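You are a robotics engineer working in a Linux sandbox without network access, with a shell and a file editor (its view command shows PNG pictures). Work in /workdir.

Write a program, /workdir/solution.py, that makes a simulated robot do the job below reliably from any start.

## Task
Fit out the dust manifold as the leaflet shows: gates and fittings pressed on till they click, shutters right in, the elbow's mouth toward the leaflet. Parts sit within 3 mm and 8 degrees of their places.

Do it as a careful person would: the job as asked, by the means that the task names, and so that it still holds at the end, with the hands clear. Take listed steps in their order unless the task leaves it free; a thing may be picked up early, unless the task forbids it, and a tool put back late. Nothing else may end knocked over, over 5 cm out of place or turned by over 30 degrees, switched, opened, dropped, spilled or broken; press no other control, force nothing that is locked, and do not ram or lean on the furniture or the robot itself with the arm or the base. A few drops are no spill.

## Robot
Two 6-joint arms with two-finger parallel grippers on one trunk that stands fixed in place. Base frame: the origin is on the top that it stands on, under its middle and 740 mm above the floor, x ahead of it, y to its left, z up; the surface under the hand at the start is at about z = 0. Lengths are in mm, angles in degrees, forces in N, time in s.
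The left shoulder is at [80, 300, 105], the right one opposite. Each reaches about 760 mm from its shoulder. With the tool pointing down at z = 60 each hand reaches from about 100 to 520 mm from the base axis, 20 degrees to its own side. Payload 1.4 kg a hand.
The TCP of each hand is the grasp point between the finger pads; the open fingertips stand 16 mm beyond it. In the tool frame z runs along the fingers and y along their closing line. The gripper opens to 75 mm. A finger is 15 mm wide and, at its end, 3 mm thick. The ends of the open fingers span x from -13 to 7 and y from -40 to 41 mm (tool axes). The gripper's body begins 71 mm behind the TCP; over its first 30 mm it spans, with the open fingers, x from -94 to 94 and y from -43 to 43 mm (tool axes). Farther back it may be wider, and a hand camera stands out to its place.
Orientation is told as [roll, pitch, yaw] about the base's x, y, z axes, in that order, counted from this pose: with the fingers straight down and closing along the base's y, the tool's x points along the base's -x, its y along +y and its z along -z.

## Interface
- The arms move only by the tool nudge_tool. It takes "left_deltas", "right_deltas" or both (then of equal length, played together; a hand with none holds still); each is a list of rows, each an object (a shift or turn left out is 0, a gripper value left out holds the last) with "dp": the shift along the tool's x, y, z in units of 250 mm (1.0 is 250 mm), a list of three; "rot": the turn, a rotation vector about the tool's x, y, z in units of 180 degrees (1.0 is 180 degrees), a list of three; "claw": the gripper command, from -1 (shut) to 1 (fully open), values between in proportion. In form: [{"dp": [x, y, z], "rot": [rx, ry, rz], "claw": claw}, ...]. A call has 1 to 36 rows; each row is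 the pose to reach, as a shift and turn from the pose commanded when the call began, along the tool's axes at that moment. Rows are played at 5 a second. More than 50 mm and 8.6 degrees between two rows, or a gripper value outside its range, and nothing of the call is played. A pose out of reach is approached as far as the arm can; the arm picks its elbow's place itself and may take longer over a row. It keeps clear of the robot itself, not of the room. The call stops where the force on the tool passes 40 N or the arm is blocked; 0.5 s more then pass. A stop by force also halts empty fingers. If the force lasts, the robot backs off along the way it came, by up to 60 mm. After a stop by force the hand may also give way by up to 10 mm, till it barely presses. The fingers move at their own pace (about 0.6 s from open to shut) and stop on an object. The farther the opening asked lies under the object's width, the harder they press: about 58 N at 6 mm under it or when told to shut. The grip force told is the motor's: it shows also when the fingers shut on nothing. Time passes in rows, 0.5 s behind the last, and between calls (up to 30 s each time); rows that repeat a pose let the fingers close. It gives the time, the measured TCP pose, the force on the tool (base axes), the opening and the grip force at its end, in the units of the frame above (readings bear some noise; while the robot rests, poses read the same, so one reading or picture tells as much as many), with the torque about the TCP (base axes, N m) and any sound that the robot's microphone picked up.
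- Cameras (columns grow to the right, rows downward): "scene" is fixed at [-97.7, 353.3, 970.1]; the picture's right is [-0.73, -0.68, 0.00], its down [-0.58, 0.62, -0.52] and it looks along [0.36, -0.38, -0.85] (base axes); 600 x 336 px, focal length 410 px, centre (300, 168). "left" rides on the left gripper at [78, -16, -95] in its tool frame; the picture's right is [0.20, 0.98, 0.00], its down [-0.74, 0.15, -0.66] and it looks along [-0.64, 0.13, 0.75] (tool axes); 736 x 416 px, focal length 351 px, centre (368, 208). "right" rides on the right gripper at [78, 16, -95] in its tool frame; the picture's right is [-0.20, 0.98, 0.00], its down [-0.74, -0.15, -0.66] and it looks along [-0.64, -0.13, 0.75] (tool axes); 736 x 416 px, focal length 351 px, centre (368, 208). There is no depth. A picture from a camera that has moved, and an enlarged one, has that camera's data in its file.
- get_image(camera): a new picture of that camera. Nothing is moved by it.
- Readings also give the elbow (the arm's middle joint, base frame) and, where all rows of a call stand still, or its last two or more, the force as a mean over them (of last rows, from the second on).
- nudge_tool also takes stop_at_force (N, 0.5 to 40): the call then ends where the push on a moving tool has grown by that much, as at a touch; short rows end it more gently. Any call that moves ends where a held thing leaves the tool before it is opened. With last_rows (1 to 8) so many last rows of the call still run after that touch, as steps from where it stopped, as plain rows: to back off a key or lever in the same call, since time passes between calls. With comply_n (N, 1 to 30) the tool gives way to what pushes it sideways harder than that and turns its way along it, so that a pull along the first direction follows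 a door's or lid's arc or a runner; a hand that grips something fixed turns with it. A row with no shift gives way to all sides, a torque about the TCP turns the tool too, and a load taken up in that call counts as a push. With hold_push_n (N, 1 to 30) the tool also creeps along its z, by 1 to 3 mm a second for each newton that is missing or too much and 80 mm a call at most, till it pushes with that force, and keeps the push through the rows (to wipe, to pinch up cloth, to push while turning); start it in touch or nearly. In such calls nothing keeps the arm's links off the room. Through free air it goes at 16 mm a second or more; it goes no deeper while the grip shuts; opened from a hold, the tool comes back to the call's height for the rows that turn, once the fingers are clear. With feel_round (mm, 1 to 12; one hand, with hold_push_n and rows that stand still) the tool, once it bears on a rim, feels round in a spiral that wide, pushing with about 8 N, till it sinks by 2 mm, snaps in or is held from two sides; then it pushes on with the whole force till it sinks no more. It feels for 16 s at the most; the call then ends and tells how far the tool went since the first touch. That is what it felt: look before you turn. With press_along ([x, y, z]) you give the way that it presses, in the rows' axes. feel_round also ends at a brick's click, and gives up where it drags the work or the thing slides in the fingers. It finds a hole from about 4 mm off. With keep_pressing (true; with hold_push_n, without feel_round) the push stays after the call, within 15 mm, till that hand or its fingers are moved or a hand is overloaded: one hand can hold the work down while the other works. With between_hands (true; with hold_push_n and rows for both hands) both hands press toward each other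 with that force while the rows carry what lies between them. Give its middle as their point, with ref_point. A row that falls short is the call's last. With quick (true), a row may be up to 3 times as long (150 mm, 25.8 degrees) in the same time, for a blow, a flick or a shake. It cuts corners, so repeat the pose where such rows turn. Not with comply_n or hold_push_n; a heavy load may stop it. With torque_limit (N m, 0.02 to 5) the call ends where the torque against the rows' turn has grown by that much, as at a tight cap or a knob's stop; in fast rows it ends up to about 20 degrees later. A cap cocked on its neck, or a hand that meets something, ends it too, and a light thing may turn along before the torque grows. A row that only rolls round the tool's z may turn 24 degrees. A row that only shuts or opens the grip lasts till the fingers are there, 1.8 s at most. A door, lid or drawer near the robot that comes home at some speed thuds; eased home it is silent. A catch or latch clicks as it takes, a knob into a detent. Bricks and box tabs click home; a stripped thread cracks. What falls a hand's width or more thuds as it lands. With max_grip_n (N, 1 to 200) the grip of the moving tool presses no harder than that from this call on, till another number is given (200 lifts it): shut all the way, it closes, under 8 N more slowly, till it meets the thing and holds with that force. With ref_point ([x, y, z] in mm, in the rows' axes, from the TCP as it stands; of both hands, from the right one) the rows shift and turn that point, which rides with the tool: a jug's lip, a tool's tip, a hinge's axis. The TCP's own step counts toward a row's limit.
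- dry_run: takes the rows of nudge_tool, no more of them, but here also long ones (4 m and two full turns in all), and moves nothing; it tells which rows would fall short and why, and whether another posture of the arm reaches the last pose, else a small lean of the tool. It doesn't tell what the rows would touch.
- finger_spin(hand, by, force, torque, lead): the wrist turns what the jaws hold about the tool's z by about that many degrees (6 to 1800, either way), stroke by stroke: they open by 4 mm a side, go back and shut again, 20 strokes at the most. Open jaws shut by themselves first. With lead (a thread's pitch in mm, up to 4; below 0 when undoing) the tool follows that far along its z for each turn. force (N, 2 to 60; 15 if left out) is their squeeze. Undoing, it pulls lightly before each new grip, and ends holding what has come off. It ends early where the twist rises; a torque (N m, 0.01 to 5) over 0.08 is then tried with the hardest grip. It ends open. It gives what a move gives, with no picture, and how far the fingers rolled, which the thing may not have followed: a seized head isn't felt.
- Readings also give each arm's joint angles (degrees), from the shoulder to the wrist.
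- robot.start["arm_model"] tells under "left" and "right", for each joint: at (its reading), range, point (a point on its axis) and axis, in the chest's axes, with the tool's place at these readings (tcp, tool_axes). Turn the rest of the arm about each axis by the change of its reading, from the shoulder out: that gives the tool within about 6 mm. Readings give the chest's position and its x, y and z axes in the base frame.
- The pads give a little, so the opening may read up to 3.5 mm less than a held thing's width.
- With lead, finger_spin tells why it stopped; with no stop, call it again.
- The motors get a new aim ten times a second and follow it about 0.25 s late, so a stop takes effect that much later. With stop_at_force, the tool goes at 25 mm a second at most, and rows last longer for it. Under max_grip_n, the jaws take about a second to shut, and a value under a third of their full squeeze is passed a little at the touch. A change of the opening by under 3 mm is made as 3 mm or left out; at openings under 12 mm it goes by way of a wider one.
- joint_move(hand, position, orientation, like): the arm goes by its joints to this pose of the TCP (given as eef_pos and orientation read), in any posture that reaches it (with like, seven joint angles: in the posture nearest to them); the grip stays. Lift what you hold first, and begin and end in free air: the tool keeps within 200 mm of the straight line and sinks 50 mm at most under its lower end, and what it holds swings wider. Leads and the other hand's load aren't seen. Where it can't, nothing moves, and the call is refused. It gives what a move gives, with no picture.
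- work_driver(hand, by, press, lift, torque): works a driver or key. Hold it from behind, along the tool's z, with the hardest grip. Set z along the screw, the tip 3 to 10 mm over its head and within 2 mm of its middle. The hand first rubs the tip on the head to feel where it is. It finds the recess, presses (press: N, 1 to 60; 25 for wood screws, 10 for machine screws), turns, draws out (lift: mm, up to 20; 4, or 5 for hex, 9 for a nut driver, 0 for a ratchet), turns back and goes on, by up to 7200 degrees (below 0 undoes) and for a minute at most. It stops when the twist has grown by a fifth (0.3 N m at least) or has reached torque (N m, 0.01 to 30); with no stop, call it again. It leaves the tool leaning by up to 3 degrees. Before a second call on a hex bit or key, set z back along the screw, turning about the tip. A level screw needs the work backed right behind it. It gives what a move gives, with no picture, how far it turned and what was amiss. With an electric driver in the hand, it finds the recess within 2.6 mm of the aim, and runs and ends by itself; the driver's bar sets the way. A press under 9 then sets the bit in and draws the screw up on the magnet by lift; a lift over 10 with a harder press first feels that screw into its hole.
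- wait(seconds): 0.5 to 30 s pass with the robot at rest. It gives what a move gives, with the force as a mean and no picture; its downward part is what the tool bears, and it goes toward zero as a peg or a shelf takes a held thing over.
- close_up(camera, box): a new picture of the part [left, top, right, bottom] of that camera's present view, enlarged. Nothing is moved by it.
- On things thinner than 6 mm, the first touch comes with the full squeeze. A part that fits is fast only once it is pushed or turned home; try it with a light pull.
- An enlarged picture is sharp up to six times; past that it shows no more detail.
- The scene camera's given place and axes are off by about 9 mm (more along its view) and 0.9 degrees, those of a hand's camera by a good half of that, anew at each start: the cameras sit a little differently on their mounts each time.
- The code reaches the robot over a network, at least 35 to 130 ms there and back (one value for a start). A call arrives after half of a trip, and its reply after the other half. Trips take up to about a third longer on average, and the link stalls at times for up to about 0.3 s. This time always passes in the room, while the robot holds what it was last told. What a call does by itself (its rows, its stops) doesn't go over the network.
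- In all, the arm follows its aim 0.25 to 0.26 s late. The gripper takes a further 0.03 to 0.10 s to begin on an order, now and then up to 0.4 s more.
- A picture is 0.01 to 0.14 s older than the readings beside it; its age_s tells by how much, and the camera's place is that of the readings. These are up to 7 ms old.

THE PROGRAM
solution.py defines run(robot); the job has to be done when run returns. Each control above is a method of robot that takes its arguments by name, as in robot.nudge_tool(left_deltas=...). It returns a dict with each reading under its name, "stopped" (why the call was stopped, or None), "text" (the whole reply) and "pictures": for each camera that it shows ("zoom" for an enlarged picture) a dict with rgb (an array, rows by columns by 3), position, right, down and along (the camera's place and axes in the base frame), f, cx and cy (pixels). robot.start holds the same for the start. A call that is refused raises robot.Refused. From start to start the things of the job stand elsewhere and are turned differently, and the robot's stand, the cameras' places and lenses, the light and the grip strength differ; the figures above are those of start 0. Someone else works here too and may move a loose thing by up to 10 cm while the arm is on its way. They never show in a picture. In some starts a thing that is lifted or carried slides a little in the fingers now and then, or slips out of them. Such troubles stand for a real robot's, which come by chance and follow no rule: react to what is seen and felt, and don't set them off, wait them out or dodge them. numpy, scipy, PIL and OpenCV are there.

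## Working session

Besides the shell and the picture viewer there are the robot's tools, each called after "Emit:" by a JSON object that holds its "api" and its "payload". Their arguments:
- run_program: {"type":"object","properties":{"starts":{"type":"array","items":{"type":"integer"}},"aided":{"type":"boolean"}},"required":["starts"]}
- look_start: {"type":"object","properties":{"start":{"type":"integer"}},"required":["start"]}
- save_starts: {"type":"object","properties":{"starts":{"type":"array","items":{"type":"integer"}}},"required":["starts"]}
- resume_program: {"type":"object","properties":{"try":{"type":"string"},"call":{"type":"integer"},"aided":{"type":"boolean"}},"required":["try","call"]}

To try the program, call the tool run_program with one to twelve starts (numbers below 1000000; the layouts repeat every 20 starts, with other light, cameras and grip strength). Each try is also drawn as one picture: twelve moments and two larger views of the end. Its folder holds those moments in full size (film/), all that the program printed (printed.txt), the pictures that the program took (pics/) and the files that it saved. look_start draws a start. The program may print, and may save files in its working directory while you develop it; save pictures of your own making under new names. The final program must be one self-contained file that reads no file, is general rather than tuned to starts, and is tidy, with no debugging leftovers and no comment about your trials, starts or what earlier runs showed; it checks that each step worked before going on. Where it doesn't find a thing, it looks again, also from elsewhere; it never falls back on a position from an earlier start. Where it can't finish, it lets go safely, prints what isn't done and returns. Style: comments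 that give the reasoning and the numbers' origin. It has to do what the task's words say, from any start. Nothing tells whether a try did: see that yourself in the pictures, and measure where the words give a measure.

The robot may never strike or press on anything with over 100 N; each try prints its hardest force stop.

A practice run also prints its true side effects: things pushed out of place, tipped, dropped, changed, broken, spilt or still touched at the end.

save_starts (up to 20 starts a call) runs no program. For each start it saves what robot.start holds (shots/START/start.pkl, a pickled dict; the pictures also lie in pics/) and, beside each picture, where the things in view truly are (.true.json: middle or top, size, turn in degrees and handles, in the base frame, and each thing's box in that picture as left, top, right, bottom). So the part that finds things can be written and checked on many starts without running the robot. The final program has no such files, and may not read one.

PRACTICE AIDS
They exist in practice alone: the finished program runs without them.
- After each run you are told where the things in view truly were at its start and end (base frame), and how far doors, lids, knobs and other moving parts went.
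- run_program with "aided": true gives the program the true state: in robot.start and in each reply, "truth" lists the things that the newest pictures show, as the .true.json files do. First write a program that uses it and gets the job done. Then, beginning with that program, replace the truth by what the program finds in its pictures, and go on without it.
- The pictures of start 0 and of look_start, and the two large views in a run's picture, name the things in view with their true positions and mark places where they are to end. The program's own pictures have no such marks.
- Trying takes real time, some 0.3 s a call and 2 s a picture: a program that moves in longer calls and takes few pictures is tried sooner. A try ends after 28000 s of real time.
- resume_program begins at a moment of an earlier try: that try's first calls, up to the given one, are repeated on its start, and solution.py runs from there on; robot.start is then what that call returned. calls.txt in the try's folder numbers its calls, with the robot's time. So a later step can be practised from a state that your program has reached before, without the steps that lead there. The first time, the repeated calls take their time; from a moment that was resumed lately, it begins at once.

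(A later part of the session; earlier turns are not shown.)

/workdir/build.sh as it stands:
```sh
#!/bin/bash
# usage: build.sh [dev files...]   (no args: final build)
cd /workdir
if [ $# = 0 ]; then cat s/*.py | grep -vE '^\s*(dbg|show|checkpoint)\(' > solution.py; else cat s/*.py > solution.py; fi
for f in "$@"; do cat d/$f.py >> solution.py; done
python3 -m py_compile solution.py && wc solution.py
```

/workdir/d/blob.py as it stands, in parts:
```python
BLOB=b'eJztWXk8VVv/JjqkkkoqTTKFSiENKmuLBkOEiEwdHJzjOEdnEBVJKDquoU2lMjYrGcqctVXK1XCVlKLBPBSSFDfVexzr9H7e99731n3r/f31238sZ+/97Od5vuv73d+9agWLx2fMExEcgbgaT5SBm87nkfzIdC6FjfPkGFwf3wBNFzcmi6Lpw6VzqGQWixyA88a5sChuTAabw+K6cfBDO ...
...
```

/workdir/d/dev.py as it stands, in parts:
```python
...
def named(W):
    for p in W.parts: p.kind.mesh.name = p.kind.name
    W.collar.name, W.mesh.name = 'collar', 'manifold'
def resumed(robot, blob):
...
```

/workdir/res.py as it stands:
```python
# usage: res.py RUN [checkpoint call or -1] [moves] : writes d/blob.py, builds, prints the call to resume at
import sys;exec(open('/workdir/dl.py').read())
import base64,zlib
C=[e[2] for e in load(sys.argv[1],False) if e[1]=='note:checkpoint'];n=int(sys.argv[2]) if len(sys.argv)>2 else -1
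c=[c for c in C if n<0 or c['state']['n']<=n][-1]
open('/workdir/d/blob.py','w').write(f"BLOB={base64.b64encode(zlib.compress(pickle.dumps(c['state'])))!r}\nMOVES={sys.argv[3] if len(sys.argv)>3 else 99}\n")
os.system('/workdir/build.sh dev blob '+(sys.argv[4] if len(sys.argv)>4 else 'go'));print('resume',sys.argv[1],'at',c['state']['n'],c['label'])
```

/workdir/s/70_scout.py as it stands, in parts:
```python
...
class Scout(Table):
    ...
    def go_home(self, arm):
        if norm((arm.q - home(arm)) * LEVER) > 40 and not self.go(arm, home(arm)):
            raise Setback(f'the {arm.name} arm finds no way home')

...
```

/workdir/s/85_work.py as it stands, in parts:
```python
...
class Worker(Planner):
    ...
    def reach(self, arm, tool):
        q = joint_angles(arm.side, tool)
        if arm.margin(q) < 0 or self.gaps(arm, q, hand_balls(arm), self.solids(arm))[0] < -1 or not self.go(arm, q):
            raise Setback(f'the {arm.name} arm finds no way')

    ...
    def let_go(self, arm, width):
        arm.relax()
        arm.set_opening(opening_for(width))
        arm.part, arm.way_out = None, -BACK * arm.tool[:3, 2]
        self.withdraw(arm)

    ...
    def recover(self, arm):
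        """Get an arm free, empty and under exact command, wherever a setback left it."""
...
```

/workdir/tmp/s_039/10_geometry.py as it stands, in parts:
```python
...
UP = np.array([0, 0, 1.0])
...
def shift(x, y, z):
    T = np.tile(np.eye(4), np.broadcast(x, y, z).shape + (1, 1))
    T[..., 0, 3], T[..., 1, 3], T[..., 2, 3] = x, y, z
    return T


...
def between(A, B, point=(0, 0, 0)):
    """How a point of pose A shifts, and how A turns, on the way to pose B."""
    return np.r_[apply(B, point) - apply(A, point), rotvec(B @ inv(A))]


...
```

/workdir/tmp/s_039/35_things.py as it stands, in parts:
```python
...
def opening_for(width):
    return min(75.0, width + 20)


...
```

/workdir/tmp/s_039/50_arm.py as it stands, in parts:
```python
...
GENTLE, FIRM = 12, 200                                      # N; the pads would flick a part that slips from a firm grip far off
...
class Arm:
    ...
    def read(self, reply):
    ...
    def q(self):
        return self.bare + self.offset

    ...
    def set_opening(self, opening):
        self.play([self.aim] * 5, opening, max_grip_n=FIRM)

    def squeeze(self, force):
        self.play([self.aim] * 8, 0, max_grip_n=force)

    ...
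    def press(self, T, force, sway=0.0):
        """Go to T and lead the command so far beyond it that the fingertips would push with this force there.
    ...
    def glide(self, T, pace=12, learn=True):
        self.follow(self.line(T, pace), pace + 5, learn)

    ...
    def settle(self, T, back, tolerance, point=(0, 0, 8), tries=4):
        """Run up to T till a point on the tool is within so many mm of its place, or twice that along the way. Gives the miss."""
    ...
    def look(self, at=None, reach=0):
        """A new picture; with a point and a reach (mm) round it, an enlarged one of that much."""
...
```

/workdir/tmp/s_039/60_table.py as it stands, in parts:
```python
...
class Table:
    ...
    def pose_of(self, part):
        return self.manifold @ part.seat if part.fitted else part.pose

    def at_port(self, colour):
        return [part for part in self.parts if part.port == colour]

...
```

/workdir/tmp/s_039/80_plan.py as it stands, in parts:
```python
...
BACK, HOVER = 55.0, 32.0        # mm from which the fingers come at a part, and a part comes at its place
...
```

Emit:
{"api": "run_program", "payload": {"starts": [120,123,125,126,128,130,132,135,136,139]}}

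```text
start 120: the program ran to its end; ended at 1748 s after 845 calls; force stops 0; side effects: none; picture: runs/039_start120/film.png
truly, at the start (base frame, mm): gate shutter middle [188.0, -39.0, 10.0], turned -106.0 degrees; gate shutter middle [143.0, -113.0, 10.0], turned -89.0 degrees; gate shutter middle [287.0, 322.0, 10.0], turned -50.0 degrees; gate shutter middle [263.0, -348.0, 10.0], turned -163.0 degrees; red blast gate middle [300.0, -145.0, 25.0], turned 83.0 degrees; black elbow middle [436.0, 252.0, 23.0], turned -33.0 degrees; yellow blast gate middle [287.0, 23.0, 25.0], turned 131.0 degrees; grey reducer middle [487.0, -432.0, 21.0], turned 97.0 degrees; green blast gate middle [181.0, -231.0, 25.0], turned -157.0 degrees; blue blast gate middle [293.0, 116.0, 25.0], turned -78.0 degrees; blanking cap middle [420.0, -344.0, 12.0], turned -159.0 degrees; leaflet middle [611.0, -88.0, 133.0], turned -90.0 degrees; model slat middle [296.0, 559.0, 5.0], turned 0.0 degrees; pointed infill middle [450.0, -596.0, 10.0], turned 0.0 degrees; model slat middle [304.0, 606.0, 5.0], turned 0.0 degrees; under bar middle [388.0, -646.0, 10.0], turned 0.0 degrees
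truly, at the end (base frame, mm): gate shutter middle [408.0, 35.0, 88.0], turned -90.0 degrees; gate shutter middle [408.0, -235.0, 88.0], turned -90.0 degrees; gate shutter middle [408.0, -55.0, 88.0], turned -90.0 degrees; gate shutter middle [408.0, -145.0, 88.0], turned -90.0 degrees; red blast gate middle [420.0, 35.0, 82.0], turned -90.0 degrees; black elbow middle [430.0, 35.0, 126.0], turned -90.0 degrees; yellow blast gate middle [420.0, -55.0, 82.0], turned -90.0 degrees; grey reducer middle [420.0, -55.0, 120.0], turned -168.0 degrees; green blast gate middle [420.0, -145.0, 82.0], turned -90.0 degrees; ribbed hose cuff middle [420.0, -145.0, 116.0], turned 116.0 degrees; blue blast gate middle [420.0, -235.0, 82.0], turned -90.0 degrees; blanking cap middle [420.0, -235.0, 101.0], turned 125.0 degrees; model slat middle [296.0, 559.0, 5.0], turned 0.0 degrees; pointed infill middle [330.0, -596.0, 10.0], turned 0.0 degrees; model slat middle [304.0, 606.0, 5.0], turned 0.0 degrees; pointed infill middle [450.0, -596.0, 10.0], turned 0.0 degrees
Setback: the left arm was stopped: stopped in row 7 (left hand): the held thing left the tool; the commanded pose is now the measured one.
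The red gate has come off.
Setback: the right arm was stopped: stopped in row 5 (right hand): the held thing left the tool; the commanded pose is now the measured one.
Setback: the right arm was stopped: stopped in row 5 (right hand): the held thing left the tool; the commanded pose is now the measured one.
The manifold is fitted out.

start 123: the program ran to its end; ended at 1701 s after 808 calls; force stops 0; side effects: none; picture: runs/039_start123/film.png
truly, at the start (base frame, mm): gate shutter middle [262.0, 51.0, 10.0], turned 79.0 degrees; gate shutter middle [192.0, -36.0, 10.0], turned -81.0 degrees; gate shutter middle [238.0, 305.0, 10.0], turned -42.0 degrees; gate shutter middle [266.0, -397.0, 10.0], turned 62.0 degrees; red blast gate middle [279.0, -148.0, 25.0], turned 48.0 degrees; black elbow middle [465.0, 301.0, 23.0], turned 60.0 degrees; yellow blast gate middle [290.0, 148.0, 25.0], turned -117.0 degrees; grey reducer middle [531.0, -282.0, 21.0], turned 125.0 degrees; green blast gate middle [215.0, -250.0, 25.0], turned 139.0 degrees; ribbed hose cuff middle [330.0, 297.0, 27.0], turned -117.0 degrees; blue blast gate middle [154.0, 183.0, 25.0], turned 117.0 degrees; blanking cap middle [417.0, -376.0, 12.0], turned 44.0 degrees; pointed infill middle [450.0, -496.0, 10.0], turned 0.0 degrees; pointed infill middle [330.0, -496.0, 10.0], turned 0.0 degrees; under bar middle [388.0, -546.0, 10.0], turned 0.0 degrees; under bar middle [388.0, -590.0, 10.0], turned 0.0 degrees
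truly, at the end (base frame, mm): gate shutter middle [408.0, -135.0, 88.0], turned -90.0 degrees; gate shutter middle [408.0, 45.0, 88.0], turned -90.0 degrees; gate shutter middle [408.0, 135.0, 88.0], turned -90.0 degrees; gate shutter middle [407.0, -45.0, 88.0], turned -91.0 degrees; red blast gate middle [420.0, 135.0, 82.0], turned -90.0 degrees; black elbow middle [430.0, 135.0, 126.0], turned -90.0 degrees; yellow blast gate middle [420.0, 45.0, 82.0], turned -90.0 degrees; grey reducer middle [420.0, 45.0, 120.0], turned -134.0 degrees; green blast gate middle [420.0, -45.0, 82.0], turned -90.0 degrees; ribbed hose cuff middle [420.0, -45.0, 116.0], turned -102.0 degrees; blue blast gate middle [420.0, -135.0, 82.0], turned -90.0 degrees; blanking cap middle [420.0, -135.0, 101.0], turned 134.0 degrees; pointed infill middle [330.0, -496.0, 10.0], turned 0.0 degrees; under bar middle [388.0, -546.0, 10.0], turned 0.0 degrees; pointed infill middle [450.0, -496.0, 10.0], turned 0.0 degrees; halved infill middle [215.0, -580.0, 10.0], turned -90.0 degrees
The manifold is fitted out.

start 125: the program ran to its end; ended at 1585 s after 752 calls; force stops 0; side effects: none; picture: runs/039_start125/film.png
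truly, at the start (base frame, mm): gate shutter middle [178.0, 68.0, 10.0], turned -89.0 degrees; gate shutter middle [168.0, -83.0, 10.0], turned -79.0 degrees; gate shutter middle [257.0, 385.0, 10.0], turned -95.0 degrees; gate shutter middle [6.0, -153.0, 10.0], turned -143.0 degrees; red blast gate middle [281.0, -65.0, 25.0], turned 127.0 degrees; black elbow middle [567.0, 355.0, 23.0], turned 100.0 degrees; yellow blast gate middle [275.0, 95.0, 25.0], turned 72.0 degrees; grey reducer middle [498.0, -214.0, 21.0], turned 36.0 degrees; green blast gate middle [228.0, -167.0, 25.0], turned 177.0 degrees; ribbed hose cuff middle [129.0, 140.0, 27.0], turned 171.0 degrees; blue blast gate middle [274.0, 242.0, 25.0], turned -170.0 degrees; blanking cap middle [277.0, -423.0, 12.0], turned 111.0 degrees; pointed infill middle [400.0, -496.0, 10.0], turned 0.0 degrees; pointed infill middle [280.0, -496.0, 10.0], turned 0.0 degrees; leaflet middle [552.0, 55.0, 133.0], turned -90.0 degrees; under bar middle [338.0, -546.0, 10.0], turned 0.0 degrees
truly, at the end (base frame, mm): gate shutter middle [358.0, -45.0, 88.0], turned -90.0 degrees; gate shutter middle [358.0, -135.0, 88.0], turned -90.0 degrees; gate shutter middle [358.0, 135.0, 88.0], turned -90.0 degrees; gate shutter middle [358.0, 45.0, 88.0], turned -90.0 degrees; red blast gate middle [370.0, 135.0, 82.0], turned -90.0 degrees; black elbow middle [380.0, 135.0, 126.0], turned -90.0 degrees; yellow blast gate middle [370.0, 45.0, 82.0], turned -90.0 degrees; grey reducer middle [370.0, 45.0, 120.0], turned 95.0 degrees; green blast gate middle [370.0, -45.0, 82.0], turned -90.0 degrees; ribbed hose cuff middle [370.0, -45.0, 116.0], turned 127.0 degrees; blue blast gate middle [370.0, -135.0, 82.0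], turned -90.0 degrees; blanking cap middle [370.0, -135.0, 101.0], turned 95.0 degrees; pointed infill middle [280.0, -496.0, 10.0], turned 0.0 degrees; under bar middle [338.0, -546.0, 10.0], turned 0.0 degrees; pointed infill middle [400.0, -496.0, 10.0], turned 0.0 degrees; under bar middle [338.0, -590.0, 10.0], turned 0.0 degrees
Setback: the red gate is not where it was.
The manifold is fitted out.

start 126: the program ran to its end; ended at 1507 s after 752 calls; force stops 0; side effects: none; picture: runs/039_start126/film.png
truly, at the start (base frame, mm): gate shutter middle [327.0, 78.0, 10.0], turned -96.0 degrees; gate shutter middle [213.0, -21.0, 10.0], turned 178.0 degrees; gate shutter middle [311.0, 442.0, 10.0], turned 25.0 degrees; gate shutter middle [274.0, -219.0, 10.0], turned -152.0 degrees; red blast gate middle [325.0, -18.0, 25.0], turned 153.0 degrees; black elbow middle [585.0, 467.0, 23.0], turned -129.0 degrees; yellow blast gate middle [337.0, 238.0, 25.0], turned -101.0 degrees; grey reducer middle [499.0, -384.0, 21.0], turned -177.0 degrees; green blast gate middle [439.0, -208.0, 25.0], turned -63.0 degrees; ribbed hose cuff middle [188.0, 198.0, 27.0], turned -54.0 degrees; blue blast gate middle [449.0, 322.0, 25.0], turned -42.0 degrees; blanking cap middle [550.0, -250.0, 12.0], turned -4.0 degrees; pointed infill middle [380.0, -446.0, 10.0], turned 0.0 degrees; pointed infill middle [500.0, -446.0, 10.0], turned 0.0 degrees; under bar middle [438.0, -496.0, 10.0], turned 0.0 degrees; under bar middle [438.0, -540.0, 10.0], turned 0.0 degrees
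truly, at the end (base frame, mm): gate shutter middle [458.0, 185.0, 88.0], turned -90.0 degrees; gate shutter middle [458.0, 95.0, 88.0], turned -90.0 degrees; gate shutter middle [458.0, 5.0, 88.0], turned -90.0 degrees; gate shutter middle [458.0, -85.0, 88.0], turned -90.0 degrees; red blast gate middle [470.0, 185.0, 82.0], turned -90.0 degrees; black elbow middle [480.0, 185.0, 126.0], turned -90.0 degrees; yellow blast gate middle [470.0, 95.0, 82.0], turned -90.0 degrees; grey reducer middle [470.0, 95.0, 120.0], turned 172.0 degrees; green blast gate middle [470.0, 5.0, 82.0], turned -90.0 degrees; ribbed hose cuff middle [470.0, 5.0, 116.0], turned -95.0 degrees; blue blast gate middle [470.0, -85.0, 82.0], turned -90.0 degrees; blanking cap middle [470.0, -85.0, 101.0], turned 28.0 degrees; halved infill middle [265.0, -530.0, 10.0], turned -90.0 degrees; under bar middle [438.0, -496.0, 10.0], turned 0.0 degrees; under bar middle [438.0, -540.0, 10.0], turned 0.0 degrees; pointed infill middle [500.0, -446.0, 10.0], turned 0.0 degrees
Setback: the left arm was stopped: stopped in row 5 (left hand): the held thing left the tool; the commanded pose is now the measured one.
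Setback: the left arm was stopped: stopped in row 5 (left hand): the held thing left the tool; the commanded pose is now the measured one.
Setback: the left arm was stopped: stopped in row 6 (left hand): the held thing left the tool; the commanded pose is now the measured one.
Setback: the left arm was stopped: stopped in row 5 (left hand): the held thing left the tool; the commanded pose is now the measured one.
The manifold is fitted out.

start 128: the program ran to its end; ended at 1540 s after 730 calls; force stops 0; side effects: none; picture: runs/039_start128/film.png
truly, at the start (base frame, mm): gate shutter middle [205.0, -62.0, 10.0], turned -81.0 degrees; gate shutter middle [165.0, -158.0, 10.0], turned 80.0 degrees; gate shutter middle [126.0, 201.0, 10.0], turned -179.0 degrees; gate shutter middle [320.0, -381.0, 10.0], turned -133.0 degrees; red blast gate middle [312.0, -258.0, 25.0], turned -160.0 degrees; black elbow middle [436.0, 211.0, 23.0], turned -109.0 degrees; yellow blast gate middle [232.0, 25.0, 25.0], turned -107.0 degrees; grey reducer middle [166.0, -269.0, 21.0], turned 39.0 degrees; green blast gate middle [446.0, -387.0, 25.0], turned -62.0 degrees; ribbed hose cuff middle [330.0, 283.0, 27.0], turned 65.0 degrees; blue blast gate middle [336.0, 98.0, 25.0], turned 45.0 degrees; blanking cap middle [245.0, -488.0, 12.0], turned -50.0 degrees; leaflet middle [612.0, -118.0, 133.0], turned -88.0 degrees; pointed infill middle [450.0, -596.0, 10.0], turned 0.0 degrees; pointed infill middle [330.0, -596.0, 10.0], turned 0.0 degrees; under bar middle [388.0, -646.0, 10.0], turned 0.0 degrees
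truly, at the end (base frame, mm): gate shutter middle [408.0, 35.0, 88.0], turned -90.0 degrees; gate shutter middle [408.0, -55.0, 88.0], turned -90.0 degrees; gate shutter middle [408.0, -235.0, 88.0], turned -90.0 degrees; gate shutter middle [408.0, -145.0, 88.0], turned -90.0 degrees; red blast gate middle [420.0, 35.0, 82.0], turned -90.0 degrees; black elbow middle [430.0, 35.0, 126.0], turned -90.0 degrees; yellow blast gate middle [420.0, -55.0, 82.0], turned -90.0 degrees; grey reducer middle [420.0, -55.0, 120.0], turned 180.0 degrees; green blast gate middle [420.0, -145.0, 82.0], turned -90.0 degrees; ribbed hose cuff middle [420.0, -145.0, 116.0], turned -7.0 degrees; blue blast gate middle [420.0, -235.0, 82.0], turned -90.0 degrees; blanking cap middle [420.0, -235.0, 101.0], turned -64.0 degrees; pointed infill middle [330.0, -596.0, 10.0], turned 0.0 degrees; pointed infill middle [450.0, -596.0, 10.0], turned 0.0 degrees; under bar middle [388.0, -646.0, 10.0], turned 0.0 degrees; halved infill middle [215.0, -680.0, 10.0], turned -90.0 degrees
The manifold is fitted out.

start 130: the program ran to its end; ended at 1518 s after 699 calls; force stops 0; side effects: none; picture: runs/039_start130/film.png
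truly, at the start (base frame, mm): gate shutter middle [237.0, 38.0, 10.0], turned -75.0 degrees; gate shutter middle [343.0, -4.0, 10.0], turned -107.0 degrees; gate shutter middle [231.0, 289.0, 10.0], turned -11.0 degrees; gate shutter middle [146.0, -204.0, 10.0], turned -63.0 degrees; red blast gate middle [334.0, -121.0, 25.0], turned -151.0 degrees; black elbow middle [449.0, 268.0, 23.0], turned -86.0 degrees; yellow blast gate middle [300.0, 127.0, 25.0], turned -72.0 degrees; grey reducer middle [215.0, -300.0, 21.0], turned 106.0 degrees; green blast gate middle [362.0, -215.0, 25.0], turned -8.0 degrees; ribbed hose cuff middle [236.0, 386.0, 27.0], turned 166.0 degrees; blue blast gate middle [336.0, 266.0, 25.0], turned 142.0 degrees; blanking cap middle [454.0, -275.0, 12.0], turned 11.0 degrees; pointed infill middle [380.0, -496.0, 10.0], turned 0.0 degrees; pointed infill middle [500.0, -496.0, 10.0], turned 0.0 degrees; under bar middle [438.0, -546.0, 10.0], turned 0.0 degrees; under bar middle [438.0, -590.0, 10.0], turned 0.0 degrees
truly, at the end (base frame, mm): gate shutter middle [458.0, -135.0, 88.0], turned -90.0 degrees; gate shutter middle [458.0, 135.0, 88.0], turned -90.0 degrees; gate shutter middle [458.0, -45.0, 88.0], turned -90.0 degrees; gate shutter middle [458.0, 45.0, 88.0], turned -89.0 degrees; red blast gate middle [470.0, 135.0, 82.0], turned -90.0 degrees; black elbow middle [480.0, 135.0, 126.0], turned -90.0 degrees; yellow blast gate middle [470.0, 45.0, 82.0], turned -90.0 degrees; grey reducer middle [470.0, 45.0, 120.0], turned 159.0 degrees; green blast gate middle [470.0, -45.0, 82.0], turned -90.0 degrees; ribbed hose cuff middle [470.0, -45.0, 116.0], turned 166.0 degrees; blue blast gate middle [470.0, -135.0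, 82.0], turned -90.0 degrees; blanking cap middle [470.0, -135.0, 101.0], turned -35.0 degrees; pointed infill middle [380.0, -496.0, 10.0], turned 0.0 degrees; halved infill middle [265.0, -580.0, 10.0], turned -90.0 degrees; under bar middle [438.0, -546.0, 10.0], turned 0.0 degrees; pointed infill middle [500.0, -496.0, 10.0], turned 0.0 degrees
The manifold is fitted out.

start 132: the program ran to its end; ended at 1674 s after 826 calls; force stops 0; side effects: none; picture: runs/039_start132/film.png
truly, at the start (base frame, mm): gate shutter middle [161.0, -152.0, 10.0], turned -108.0 degrees; gate shutter middle [300.0, -170.0, 10.0], turned -93.0 degrees; gate shutter middle [280.0, 281.0, 10.0], turned 23.0 degrees; gate shutter middle [157.0, -490.0, 10.0], turned 88.0 degrees; red blast gate middle [335.0, -292.0, 25.0], turned 82.0 degrees; black elbow middle [564.0, 111.0, 23.0], turned 9.0 degrees; yellow blast gate middle [337.0, -43.0, 25.0], turned -167.0 degrees; grey reducer middle [295.0, -424.0, 21.0], turned 122.0 degrees; green blast gate middle [437.0, -410.0, 25.0], turned -87.0 degrees; ribbed hose cuff middle [155.0, 62.0, 27.0], turned -36.0 degrees; blue blast gate middle [375.0, 97.0, 25.0], turned -90.0 degrees; blanking cap middle [560.0, -495.0, 12.0], turned -167.0 degrees; model slat middle [346.0, 509.0, 5.0], turned 0.0 degrees; leaflet middle [641.0, -218.0, 133.0], turned -91.0 degrees; model slat middle [354.0, 556.0, 5.0], turned 0.0 degrees; model slat middle [342.0, 603.0, 5.0], turned 0.0 degrees
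truly, at the end (base frame, mm): gate shutter middle [458.0, -285.0, 88.0], turned -90.0 degrees; gate shutter middle [458.0, -195.0, 88.0], turned -90.0 degrees; gate shutter middle [459.0, -106.0, 88.0], turned -90.0 degrees; red blast gate middle [470.0, -15.0, 82.0], turned -90.0 degrees; black elbow middle [480.0, -15.0, 126.0], turned -90.0 degrees; yellow blast gate middle [471.0, -106.0, 82.0], turned -90.0 degrees; grey reducer middle [471.0, -106.0, 120.0], turned -163.0 degrees; green blast gate middle [470.0, -195.0, 82.0], turned -90.0 degrees; ribbed hose cuff middle [470.0, -195.0, 116.0], turned -131.0 degrees; blue blast gate middle [470.0, -285.0, 82.0], turned -90.0 degrees; blanking cap middle [470.0, -285.0, 101.0], turned 163.0 degrees; model slat middle [346.0, 509.0, 5.0], turned 0.0 degrees; model slat middle [354.0, 556.0, 5.0], turned 0.0 degrees; model slat middle [342.0, 603.0, 5.0], turned 0.0 degrees; pointed infill middle [380.0, -646.0, 10.0], turned 0.0 degrees; pointed infill middle [500.0, -646.0, 10.0], turned 0.0 degrees
Setback: the fingers missed the steel shutter.
Setback: a shutter jams.
The yellow gate has come off.
The orange cuff has come off.
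The manifold is fitted out.

start 135: the program ran to its end; ended at 1661 s after 798 calls; force stops 0; side effects: none; picture: runs/039_start135/film.png
truly, at the start (base frame, mm): gate shutter middle [250.0, 147.0, 10.0], turned -124.0 degrees; gate shutter middle [313.0, -18.0, 10.0], turned -78.0 degrees; gate shutter middle [312.0, 476.0, 10.0], turned -118.0 degrees; red blast gate middle [353.0, -100.0, 25.0], turned -104.0 degrees; black elbow middle [497.0, 391.0, 23.0], turned 146.0 degrees; yellow blast gate middle [383.0, 84.0, 25.0], turned -65.0 degrees; grey reducer middle [504.0, -295.0, 21.0], turned 141.0 degrees; green blast gate middle [379.0, -242.0, 25.0], turned -137.0 degrees; ribbed hose cuff middle [248.0, 235.0, 27.0], turned 120.0 degrees; blue blast gate middle [339.0, 294.0, 25.0], turned -78.0 degrees; blanking cap middle [196.0, -10.0, 12.0], turned -73.0 degrees; pointed infill middle [380.0, -446.0, 10.0], turned 0.0 degrees; pointed infill middle [500.0, -446.0, 10.0], turned 0.0 degrees; under bar middle [438.0, -496.0, 10.0], turned 0.0 degrees; under bar middle [438.0, -540.0, 10.0], turned 0.0 degrees; halved infill middle [265.0, -530.0, 10.0], turned -90.0 degrees
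truly, at the end (base frame, mm): gate shutter middle [458.0, 95.0, 88.0], turned -90.0 degrees; gate shutter middle [458.0, -85.0, 88.0], turned -90.0 degrees; gate shutter middle [458.0, 185.0, 88.0], turned -90.0 degrees; gate shutter middle [458.0, 5.0, 88.0], turned -90.0 degrees; red blast gate middle [470.0, 185.0, 82.0], turned -90.0 degrees; black elbow middle [480.0, 185.0, 126.0], turned -89.0 degrees; yellow blast gate middle [470.0, 95.0, 82.0], turned -90.0 degrees; grey reducer middle [470.0, 95.0, 120.0], turned -110.0 degrees; green blast gate middle [470.0, 5.0, 82.0], turned -90.0 degrees; ribbed hose cuff middle [470.0, 5.0, 116.0], turned 75.0 degrees; blue blast gate middle [470.0, -85.0, 82.0], turned -90.0 degrees; blanking cap middle [470.0, -85.0, 101.0], turned -74.0 degrees; pointed infill middle [380.0, -446.0, 10.0], turned 0.0 degrees; halved infill middle [265.0, -530.0, 10.0], turned -90.0 degrees; under bar middle [438.0, -496.0, 10.0], turned 0.0 degrees; under bar middle [438.0, -540.0, 10.0], turned 0.0 degrees
Setback: the right arm was stopped: stopped in row 4 (right hand): the held thing left the tool; the commanded pose is now the measured one.
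Setback: the left arm was stopped: stopped in row 5 (left hand): the held thing left the tool; the commanded pose is now the measured one.
Setback: the right arm was stopped: stopped in row 7 (right hand): the held thing left the tool; the commanded pose is now the measured one.
Setback: the left arm was stopped: stopped in row 6 (left hand): the held thing left the tool; the commanded pose is now the measured one.
The manifold is fitted out.

start 136: the program ran to its end; ended at 1601 s after 770 calls; force stops 0; side effects: none; picture: runs/039_start136/film.png
truly, at the start (base frame, mm): gate shutter middle [254.0, -187.0, 10.0], turned -96.0 degrees; gate shutter middle [250.0, -340.0, 10.0], turned -80.0 degrees; gate shutter middle [146.0, 18.0, 10.0], turned 95.0 degrees; gate shutter middle [267.0, -640.0, 10.0], turned 154.0 degrees; red blast gate middle [378.0, -280.0, 25.0], turned 168.0 degrees; black elbow middle [511.0, 126.0, 23.0], turned -64.0 degrees; yellow blast gate middle [388.0, -116.0, 25.0], turned 101.0 degrees; grey reducer middle [635.0, -623.0, 21.0], turned -70.0 degrees; green blast gate middle [270.0, -490.0, 25.0], turned -69.0 degrees; ribbed hose cuff middle [132.0, 141.0, 27.0], turned 61.0 degrees; blanking cap middle [55.0, -459.0, 12.0], turned 32.0 degrees; model slat middle [346.0, 409.0, 5.0], turned 0.0 degrees; model slat middle [354.0, 456.0, 5.0], turned 0.0 degrees; model slat middle [342.0, 503.0, 5.0], turned 0.0 degrees; leaflet middle [656.0, -259.0, 133.0], turned -87.0 degrees; forked post middle [180.0, 461.0, 10.0], turned 0.0 degrees
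truly, at the end (base frame, mm): gate shutter middle [458.0, -385.0, 88.0], turned -90.0 degrees; gate shutter middle [458.0, -115.0, 88.0], turned -90.0 degrees; gate shutter middle [458.0, -205.0, 88.0], turned -90.0 degrees; gate shutter middle [458.0, -295.0, 88.0], turned -90.0 degrees; red blast gate middle [470.0, -115.0, 82.0], turned -90.0 degrees; black elbow middle [480.0, -115.0, 126.0], turned -90.0 degrees; yellow blast gate middle [470.0, -205.0, 82.0], turned -90.0 degrees; grey reducer middle [470.0, -205.0, 120.0], turned 165.0 degrees; green blast gate middle [470.0, -295.0, 82.0], turned -90.0 degrees; ribbed hose cuff middle [470.0, -295.0, 116.0], turned -30.0 degrees; blue blast gate middle [470.0, -385.0, 82.0], turned -90.0 degrees; blanking cap middle [470.0, -385.0, 101.0], turned 64.0 degrees; model slat middle [346.0, 409.0, 5.0], turned 0.0 degrees; model slat middle [354.0, 456.0, 5.0], turned 0.0 degrees; model slat middle [342.0, 503.0, 5.0], turned 0.0 degrees; forked post middle [180.0, 461.0, 10.0], turned 0.0 degrees
Setback: the right arm was stopped: stopped in row 10 (right hand): the held thing left the tool; the commanded pose is now the measured one.
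Setback: the left arm was stopped: stopped in row 12 (left hand): the held thing left the tool; the commanded pose is now the measured one.
The manifold is fitted out.

start 139: the program ran to its end; ended at 2004 s after 972 calls; force stops 0; side effects: none; picture: runs/039_start139/film.png
truly, at the start (base frame, mm): gate shutter middle [199.0, 112.0, 10.0], turned 93.0 degrees; gate shutter middle [261.0, -8.0, 10.0], turned -122.0 degrees; gate shutter middle [252.0, 344.0, 10.0], turned -163.0 degrees; gate shutter middle [195.0, -210.0, 10.0], turned -42.0 degrees; red blast gate middle [375.0, 2.0, 25.0], turned 137.0 degrees; black elbow middle [450.0, 325.0, 23.0], turned 138.0 degrees; yellow blast gate middle [342.0, 149.0, 25.0], turned 8.0 degrees; grey reducer middle [566.0, -284.0, 21.0], turned 3.0 degrees; green blast gate middle [476.0, -266.0, 25.0], turned 179.0 degrees; ribbed hose cuff middle [494.0, 436.0, 27.0], turned 145.0 degrees; blue blast gate middle [239.0, 195.0, 25.0], turned -66.0 degrees; blanking cap middle [324.0, -323.0, 12.0], turned -92.0 degrees; pointed infill middle [380.0, -446.0, 10.0], turned 0.0 degrees; pointed infill middle [500.0, -446.0, 10.0], turned 0.0 degrees; under bar middle [438.0, -496.0, 10.0], turned 0.0 degrees; under bar middle [438.0, -540.0, 10.0], turned 0.0 degrees
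truly, at the end (base frame, mm): gate shutter middle [458.0, -85.0, 88.0], turned -90.0 degrees; gate shutter middle [458.0, 185.0, 88.0], turned -90.0 degrees; gate shutter middle [458.0, 5.0, 88.0], turned -90.0 degrees; gate shutter middle [458.0, 95.0, 88.0], turned -90.0 degrees; red blast gate middle [470.0, 185.0, 82.0], turned -90.0 degrees; black elbow middle [480.0, 185.0, 126.0], turned -89.0 degrees; yellow blast gate middle [470.0, 95.0, 82.0], turned -90.0 degrees; grey reducer middle [470.0, 95.0, 120.0], turned -79.0 degrees; green blast gate middle [470.0, 5.0, 82.0], turned -90.0 degrees; ribbed hose cuff middle [470.0, 5.0, 116.0], turned 136.0 degrees; blue blast gate middle [470.0, -85.0, 82.0], turned -90.0 degrees; blanking cap middle [470.0, -85.0, 101.0], turned -35.0 degrees; pointed infill middle [380.0, -446.0, 10.0], turned 0.0 degrees; halved infill middle [265.0, -530.0, 10.0], turned -90.0 degrees; under bar middle [438.0, -496.0, 10.0], turned 0.0 degrees; under bar middle [438.0, -540.0, 10.0], turned 0.0 degrees
Setback: the yellow gate is not where it was.
Setback: the left arm was stopped: stopped in row 10 (left hand): the held thing left the tool; the commanded pose is now the measured one.
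Setback: the steel shutter is not where it was.
Setback: the steel shutter is not where it was.
Setback: the right arm was stopped: stopped in row 8 (right hand): the held thing left the tool; the commanded pose is now the measured one.
Setback: the left arm was stopped: stopped in row 13 (left hand): the held thing left the tool; the commanded pose is now the measured one.
Setback: the black elbow is not where it was.
Setback: the left arm was stopped: stopped in row 4 (left hand): the held thing left the tool; the commanded pose is now the measured one.
Setback: the black elbow is not where it was.
Setback: the left arm was stopped: stopped in row 5 (left hand): the held thing left the tool; the commanded pose is now the measured one.
Setback: the grey reducer is not where it was.
The manifold is fitted out.
```

```bash
cd /workdir; cmp solution.py tmp/solution_039.py && echo same; cat runs/039_start132/printed.txt; python3 - <<'E'
import glob,cv2,numpy as np,os
fs=sorted([f for f in glob.glob('runs/039_start132/pics/*_zoom.png')],key=lambda f:int(os.path.basename(f).split('_')[0]))
print(len(fs));fs=fs[-24:]
ims=[]
for f in fs:
    im=cv2.imread(f);im=cv2.resize(im,(450,255),interpolation=cv2.INTER_AREA)[::-1,::-1].copy()
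    cv2.putText(im,os.path.basename(f),(4,14),0,.5,(255,0,255),1);ims.append(im)
cv2.imwrite('tmp/m.png',np.vstack([np.hstack(ims[i:i+4]) for i in range(0,24,4)]))
E
```

```text
same
Setback: the fingers missed the steel shutter.
Setback: a shutter jams.
The yellow gate has come off.
The orange cuff has come off.
The manifold is fitted out.
69
```

View /workdir/tmp/m.png

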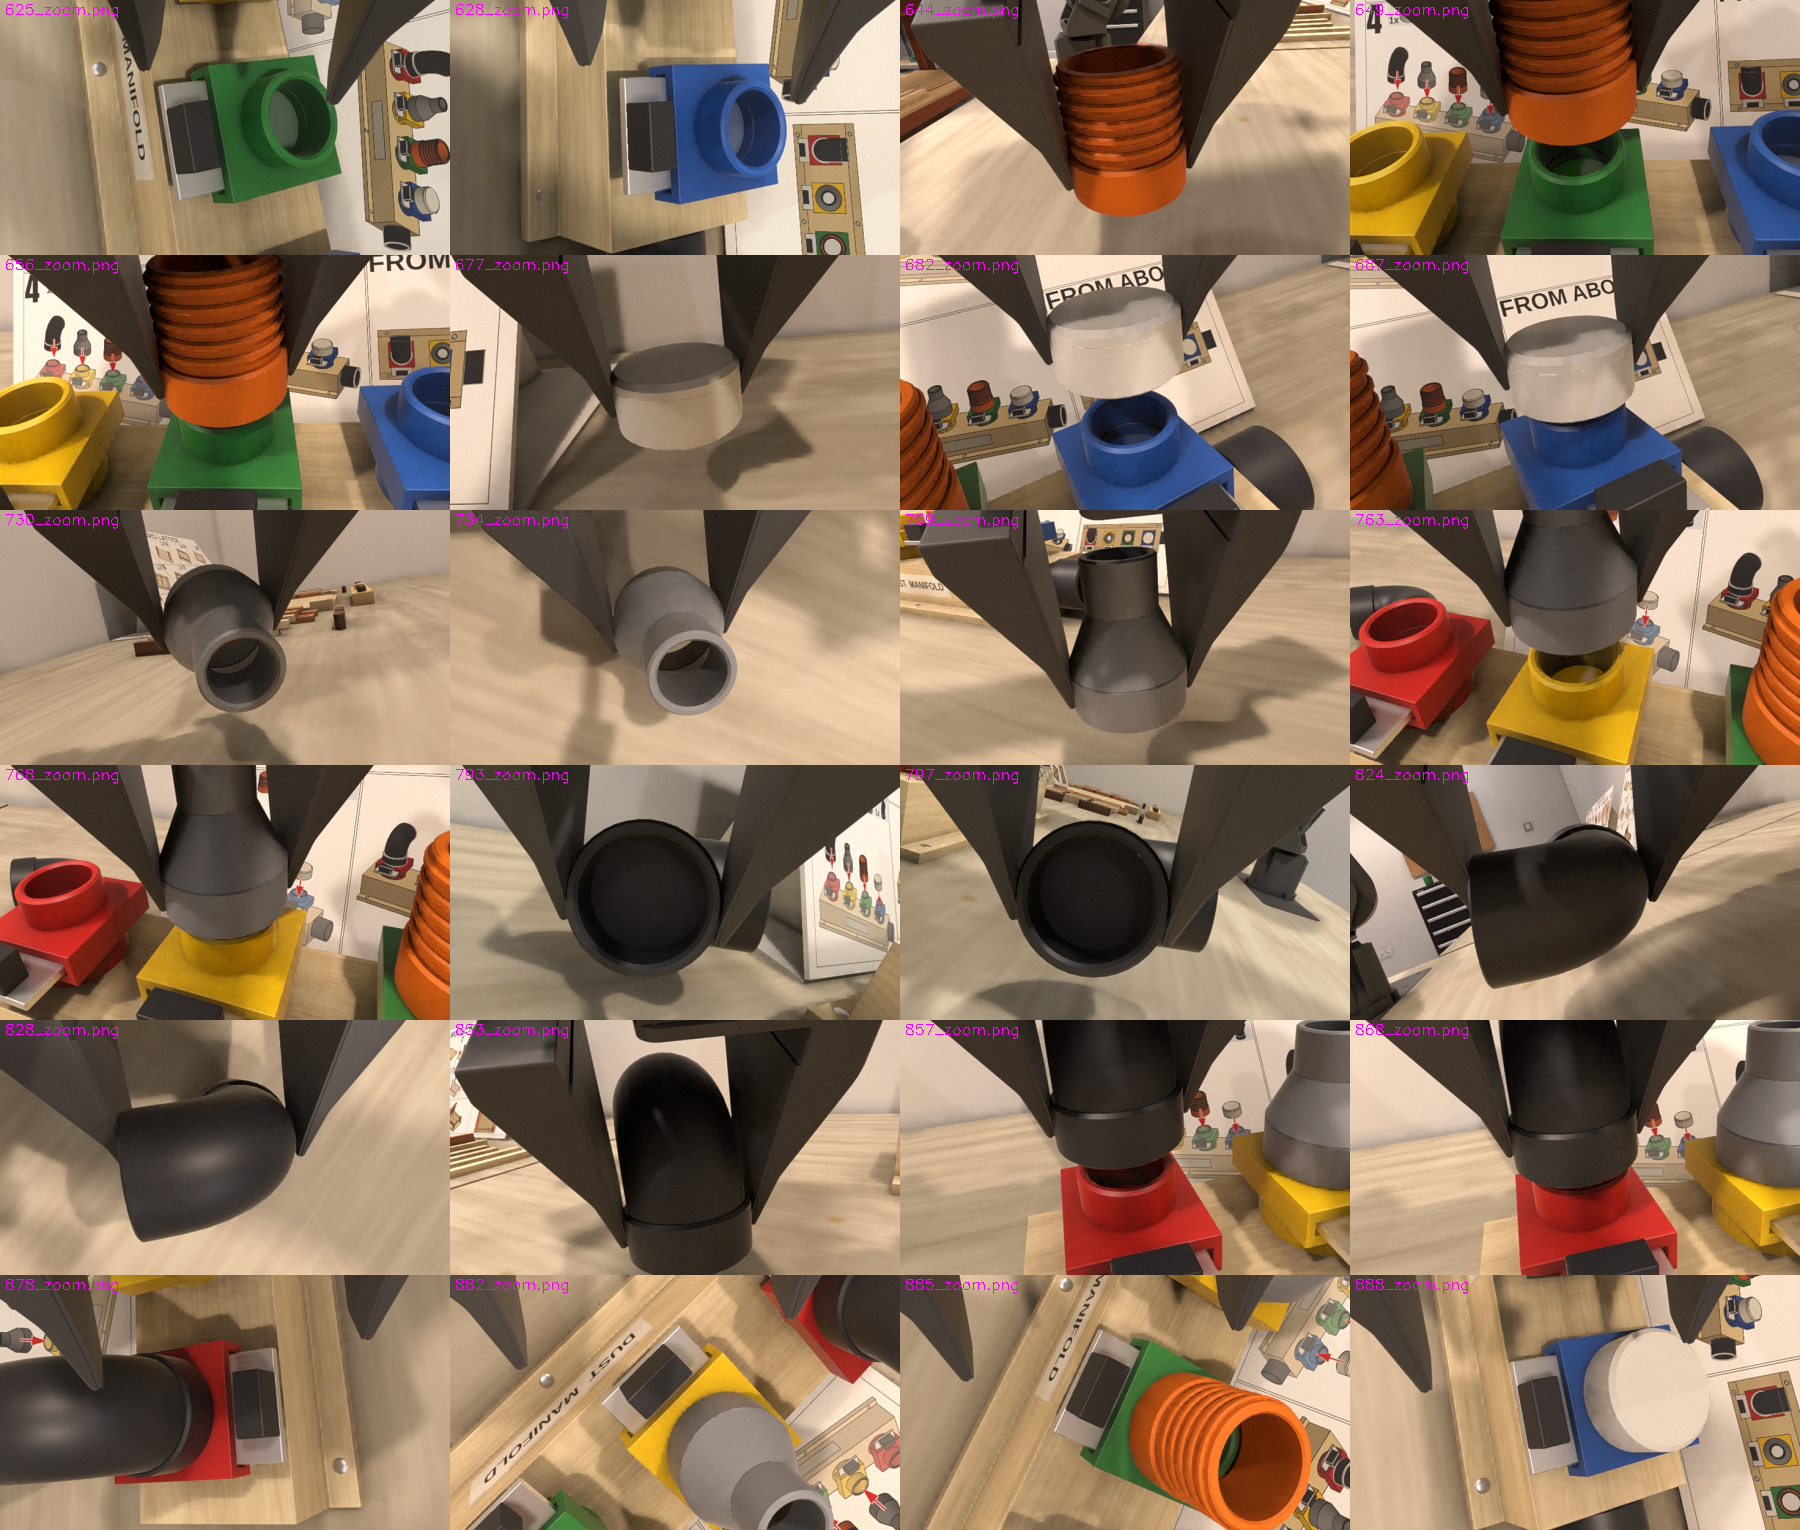

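```bash
cd /workdir && ./build.sh dev full
```

```text
  2341  16726 129270 solution.py
```

Emit:
{"api": "run_program", "payload": {"starts": [132], "aided": true}}

```text
start 132: the program ran to its end; ended at 1564 s after 802 calls; force stops 0; side effects: none; picture: runs/040_start132/film.png
truly, at the start (base frame, mm): gate shutter middle [161.0, -152.0, 10.0], turned -108.0 degrees; gate shutter middle [300.0, -170.0, 10.0], turned -93.0 degrees; gate shutter middle [280.0, 281.0, 10.0], turned 23.0 degrees; gate shutter middle [157.0, -490.0, 10.0], turned 88.0 degrees; red blast gate middle [335.0, -292.0, 25.0], turned 82.0 degrees; black elbow middle [564.0, 111.0, 23.0], turned 9.0 degrees; yellow blast gate middle [337.0, -43.0, 25.0], turned -167.0 degrees; grey reducer middle [295.0, -424.0, 21.0], turned 122.0 degrees; green blast gate middle [437.0, -410.0, 25.0], turned -87.0 degrees; ribbed hose cuff middle [155.0, 62.0, 27.0], turned -36.0 degrees; blue blast gate middle [375.0, 97.0, 25.0], turned -90.0 degrees; blanking cap middle [560.0, -495.0, 12.0], turned -167.0 degrees; model slat middle [346.0, 509.0, 5.0], turned 0.0 degrees; leaflet middle [641.0, -218.0, 133.0], turned -91.0 degrees; model slat middle [354.0, 556.0, 5.0], turned 0.0 degrees; model slat middle [342.0, 603.0, 5.0], turned 0.0 degrees
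truly, at the end (base frame, mm): gate shutter middle [458.0, -285.0, 88.0], turned -90.0 degrees; gate shutter middle [458.0, -195.0, 88.0], turned -90.0 degrees; gate shutter middle [458.0, -105.0, 88.0], turned -90.0 degrees; red blast gate middle [470.0, -15.0, 82.0], turned -90.0 degrees; black elbow middle [480.0, -15.0, 126.0], turned -91.0 degrees; yellow blast gate middle [470.0, -105.0, 82.0], turned -90.0 degrees; grey reducer middle [470.0, -105.0, 120.0], turned 166.0 degrees; green blast gate middle [470.0, -195.0, 82.0], turned -90.0 degrees; blue blast gate middle [470.0, -285.0, 82.0], turned -90.0 degrees; blanking cap middle [470.0, -285.0, 101.0], turned -165.0 degrees; model slat middle [346.0, 509.0, 5.0], turned 0.0 degrees; model slat middle [354.0, 556.0, 5.0], turned 0.0 degrees; model slat middle [342.0, 603.0, 5.0], turned 0.0 degrees; pointed infill middle [380.0, -646.0, 10.0], turned 0.0 degrees; pointed infill middle [500.0, -646.0, 10.0], turned 0.0 degrees; under bar middle [438.0, -696.0, 10.0], turned 0.0 degrees
The manifold is fitted out.
802 1563.8 1201 169
```

```bash
cd /workdir && cp tmp/solution_039.py solution.py; R=$(ls -d runs/04*_start132 | tail -1); echo $R; cmp <(cut -d' ' -f1,4 $R/calls.txt) <(cut -d' ' -f1,4 runs/039_start132/calls.txt); grep -n "==\|SETBACK\|pressed\|pop" $R/debug.txt | cut -c1-200 | tail -60
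```

```text
runs/040_start132
/dev/fd/63 /dev/fd/62 differ: byte 200, line 16
21:== blue gate right lean 30 width 56 to blue [ 473.02 -283.25   57.2     0.      0.      0.37] from [377.54 104.93   3.65   0.5    0.49  -0.23]
41:  pressed 12 [ 3.    0.48  0.81 -0.05 -0.75  0.21] F [-0.9 -0.5 14.8] lag [-0.42  4.28  3.46  5.06  0.88  0.65] 
42:  pressed 19 [ 1.86  0.   -0.32  0.13  0.21 -0.27] F [-1.2  1.3 17.7] lag [-0.34  5.52  3.86  8.95  1.01 -0.9 ] snap
44:== yellow gate left lean 26 width 56 to None [343.96   5.51   0.     0.     0.    -0.41] from [340.52 -36.26   2.52  -0.36   0.48 -77.23]
55:== yellow gate right lean 22 width 56 to yellow [ 471.85 -103.26   57.2     0.      0.      0.37] from [344.73   5.05  -0.37   0.41   0.32  -0.25]
77:  pressed 12 [ 2.34  0.88  0.22  0.52 -0.38 -0.35] F [-0.3  1.  16. ] lag [-0.4   4.97  2.65  2.79  1.28 -0.76] 
78:  pressed 19 [ 0.05  0.29 -6.08 -0.84  1.44  0.42] F [-4.1 -5.1 24.4] lag [0.48 8.67 4.35 4.24 0.04 0.72] snap
80:== red gate right lean 10 width 60 to None [302.82 -44.06   0.     0.     0.   113.88] from [ 338.35 -292.5     1.07    0.61   -0.32  172.2 ]
91:== red gate right lean 30 width 56 to red [471.26 -13.26  57.2    0.     0.     0.37] from [300.98 -44.77   1.41   0.69  -0.73 113.63]
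108:  pressed 12 [ 1.62  1.74  0.9   0.26 -0.82 -0.07] F [3.4 0.6 8.5] lag [ 0.33  2.17  2.68  4.1   2.82 -0.87] 
109:  pressed 19 [ 1.35  1.11 -0.19  0.24  0.08 -0.2 ] F [-0.6  0.1 18.3] lag [-0.48  7.22  3.51  7.36  3.34 -0.78] snap
111:== green gate right lean -10 width 60 to None [252.38 -10.94   0.     0.     0.    47.71] from [ 441.95 -410.83    2.55   -0.59    0.5     3.79]
124:== green gate right lean 22 width 56 to green [ 472.43 -193.25   57.2     0.      0.      0.37] from [252.56 -10.4    3.59   0.99   0.18  47.76]
147:  pressed 12 [ 1.91  0.6   0.94  0.49 -0.43 -0.29] F [ 0.3  0.7 14.1] lag [-0.3   4.36  3.3   4.28  1.28 -0.7 ] 
148:  pressed 19 [ 1.12  0.72  0.04 -0.24  0.08  0.35] F [-0.6 -2.3 18.1] lag [ 0.49  5.77  3.32  5.44 -0.45  0.86] snap
150:== steel shutter right lean 22 width 25.6 to green [ 422.94 -193.58   78.5     0.      0.      0.37] from [ 262.94 -167.65   -4.71    1.23   -0.39   -3.  ]
173:== steel shutter left lean 22 width 12.0 to None [305.    -3.61   0.     0.     0.    89.61] from [ 117.47 -132.87   -2.47   -0.04   -1.03  -18.82]
185:== steel shutter right lean 22 width 25.6 to blue [ 423.52 -283.57   78.5     0.      0.      0.37] from [308.65   3.82  -5.76   1.99  -2.66  90.45]
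208:== steel shutter left lean 12 width 12.0 to None [306.55  46.99   0.     0.     0.    54.63] from [294.99 257.76  -0.06   0.14  -1.8  113.56]
220:== steel shutter right lean 22 width 25.6 to yellow [ 422.35 -103.58   78.5     0.      0.      0.37] from [306.05  47.61  -2.52  -0.27  -0.66  54.66]
249:== steel shutter right lean 0 width 12.0 to None [ 257.05 -177.79    0.      0.      0.    -47.51] from [ 196.8  -495.55   -0.58    0.48   -0.83  178.34]
259:== steel shutter left lean 30 width 25.6 to red [421.76 -13.58  78.5    0.     0.     0.37] from [ 256.61 -178.97   -3.27   -0.65   -0.94  -48.73]
295:== orange cuff right lean 22 width 49 to green [ 472.43 -193.25   89.1     0.      0.    -89.63] from [153.94  66.97   3.59   0.36  -0.49   2.11]
312:  pressed 12 [-0.35  0.34  1.22  0.47 -0.06  0.24] F [ 0.2 -1.  17.9] lag [ 0.36  4.78  3.58  1.96 -1.29  0.71] snap
314:== white cap right lean 30 width 49 to blue [ 473.02 -283.25   89.1     0.      0.      0.37] from [ 564.62 -494.97    0.67   -0.69   -0.57    0.47]
331:  pressed 12 [ 0.52  0.62  1.49 -0.24 -0.42  0.38] F [ 2.3 -0.5  9.4] lag [ 0.47  1.7   3.1   4.69 -0.01  0.71] 
332:  pressed 19 [-0.31  0.37  0.64  0.33  0.58  0.06] F [-1.9  0.2 18.8] lag [-0.23  5.93  3.46  8.22  2.   -0.89] snap
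334:== grey reducer right lean -56 width 49 to None [335.03 -87.92   0.     0.     0.   -36.52] from [ 315.61 -449.47   30.86 -179.98   76.5   -57.62]
346:== grey reducer right lean 22 width 49 to yellow [ 471.85 -103.26   89.1     0.      0.     15.37] from [339.93 -93.77   2.96  -0.61   0.58 -36.66]
365:  pressed 12 [ 1.73  0.47  1.63  0.54 -0.62  0.  ] F [-1.8 -1.1 16.2] lag [-0.35  5.32  3.24  2.73  0.31 -0.93] 
366:  pressed 19 [ 0.47  0.9   0.95 -0.15  0.33 -0.32] F [-0.9 -2.2 19.4] lag [ 0.3   6.51  3.54  5.15 -1.04 -0.55] snap
368:== black elbow left lean 143 width 49.0 to None [ 254.42 -202.21   27.53  -99.17  -10.86  172.54] from [ 544.61  151.05   27.56  -98.49  -11.1  -132.66]
381:== black elbow right lean 60 width 66.2 to None [288.66  64.36   0.     0.     0.     5.97] from [ 258.47 -207.96   29.27  -98.34  -11.63  172.85]
393:== black elbow right lean 30 width 49.0 to red [471.26 -13.26  89.1    0.     0.     0.37] from [293.24  66.37   3.83   0.73   0.3    6.55]
412:  pressed 12 [ 0.42  2.4   2.66  0.46 -0.36  0.5 ] F [-2.1 -2.  14.6] lag [-0.65  5.45  3.56  3.34  2.38  0.68] 
413:  pressed 19 [-1.28  1.54  1.    0.17 -0.12 -0.19] F [-1.6  1.  21.5] lag [-0.79  7.65  4.96  7.54  1.57 -0.69] snap
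```

```bash
cd /workdir && cat > d/pull.py <<'E'
def run(robot):
    global _robot
    _robot = robot = Rec(robot); W, stages = resumed(robot, BLOB); named(W)
    for a in W.arms:
        a.aim = None; a.read(robot.start)
    for a in W.arms: W.recover(a)
    for p in (stages[0][1], stages[2][2], stages[0][2]):
        try:
            m = p.move; arm = m.arm; W.go_home(arm.partner); arm.set_opening(opening_for(m.width))
            tool = W.pose_of(p) @ m.grip
            keep = [(q, q.seat, q.pose) for q in W.at_port(p.port)]
            W.reach(arm, tool @ shift(0, 0, -BACK)); arm.glide(tool @ shift(0, 0, -14), pace=5); arm.settle(tool, -12 * tool[:3, 2], 1.6, tries=3)
            arm.squeeze(FIRM); arm.sounds = ''; t0 = arm.tool; print(p, 'width', arm.opening, m.width)
            for f in (0, 3, 6, 10, 14, 19, 25, 31):
                arm.press(shift(0, 0, 2) @ t0, f * UP)
                print('  pull', f, between(t0, arm.tool)[:3].round(1), arm.force, repr(arm.sounds))
                if arm.sounds or (arm.tool - t0)[2, 3] > 12: break
            arm.look(); print('   ', [(t['name'][:12], t['centre']) for t in robot.truth if t['centre'][2] > 60 and 'leaf' not in t['name']])
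            arm.press(t0, -3 * UP); arm.heard_pop_at = None; W.let_go(arm, m.width)
        except Setback as e:
            print(p, e); arm.part = None; W.recover(arm)
E
python3 res.py 040_start132 -1 99 pull; tail -2 runs/039_start132/calls.txt
```

```text
  2347  16814 141448 solution.py
resume 040_start132 at 800 step
825 1673.3 s nudge_tool
826 1674.5 s nudge_tool
```

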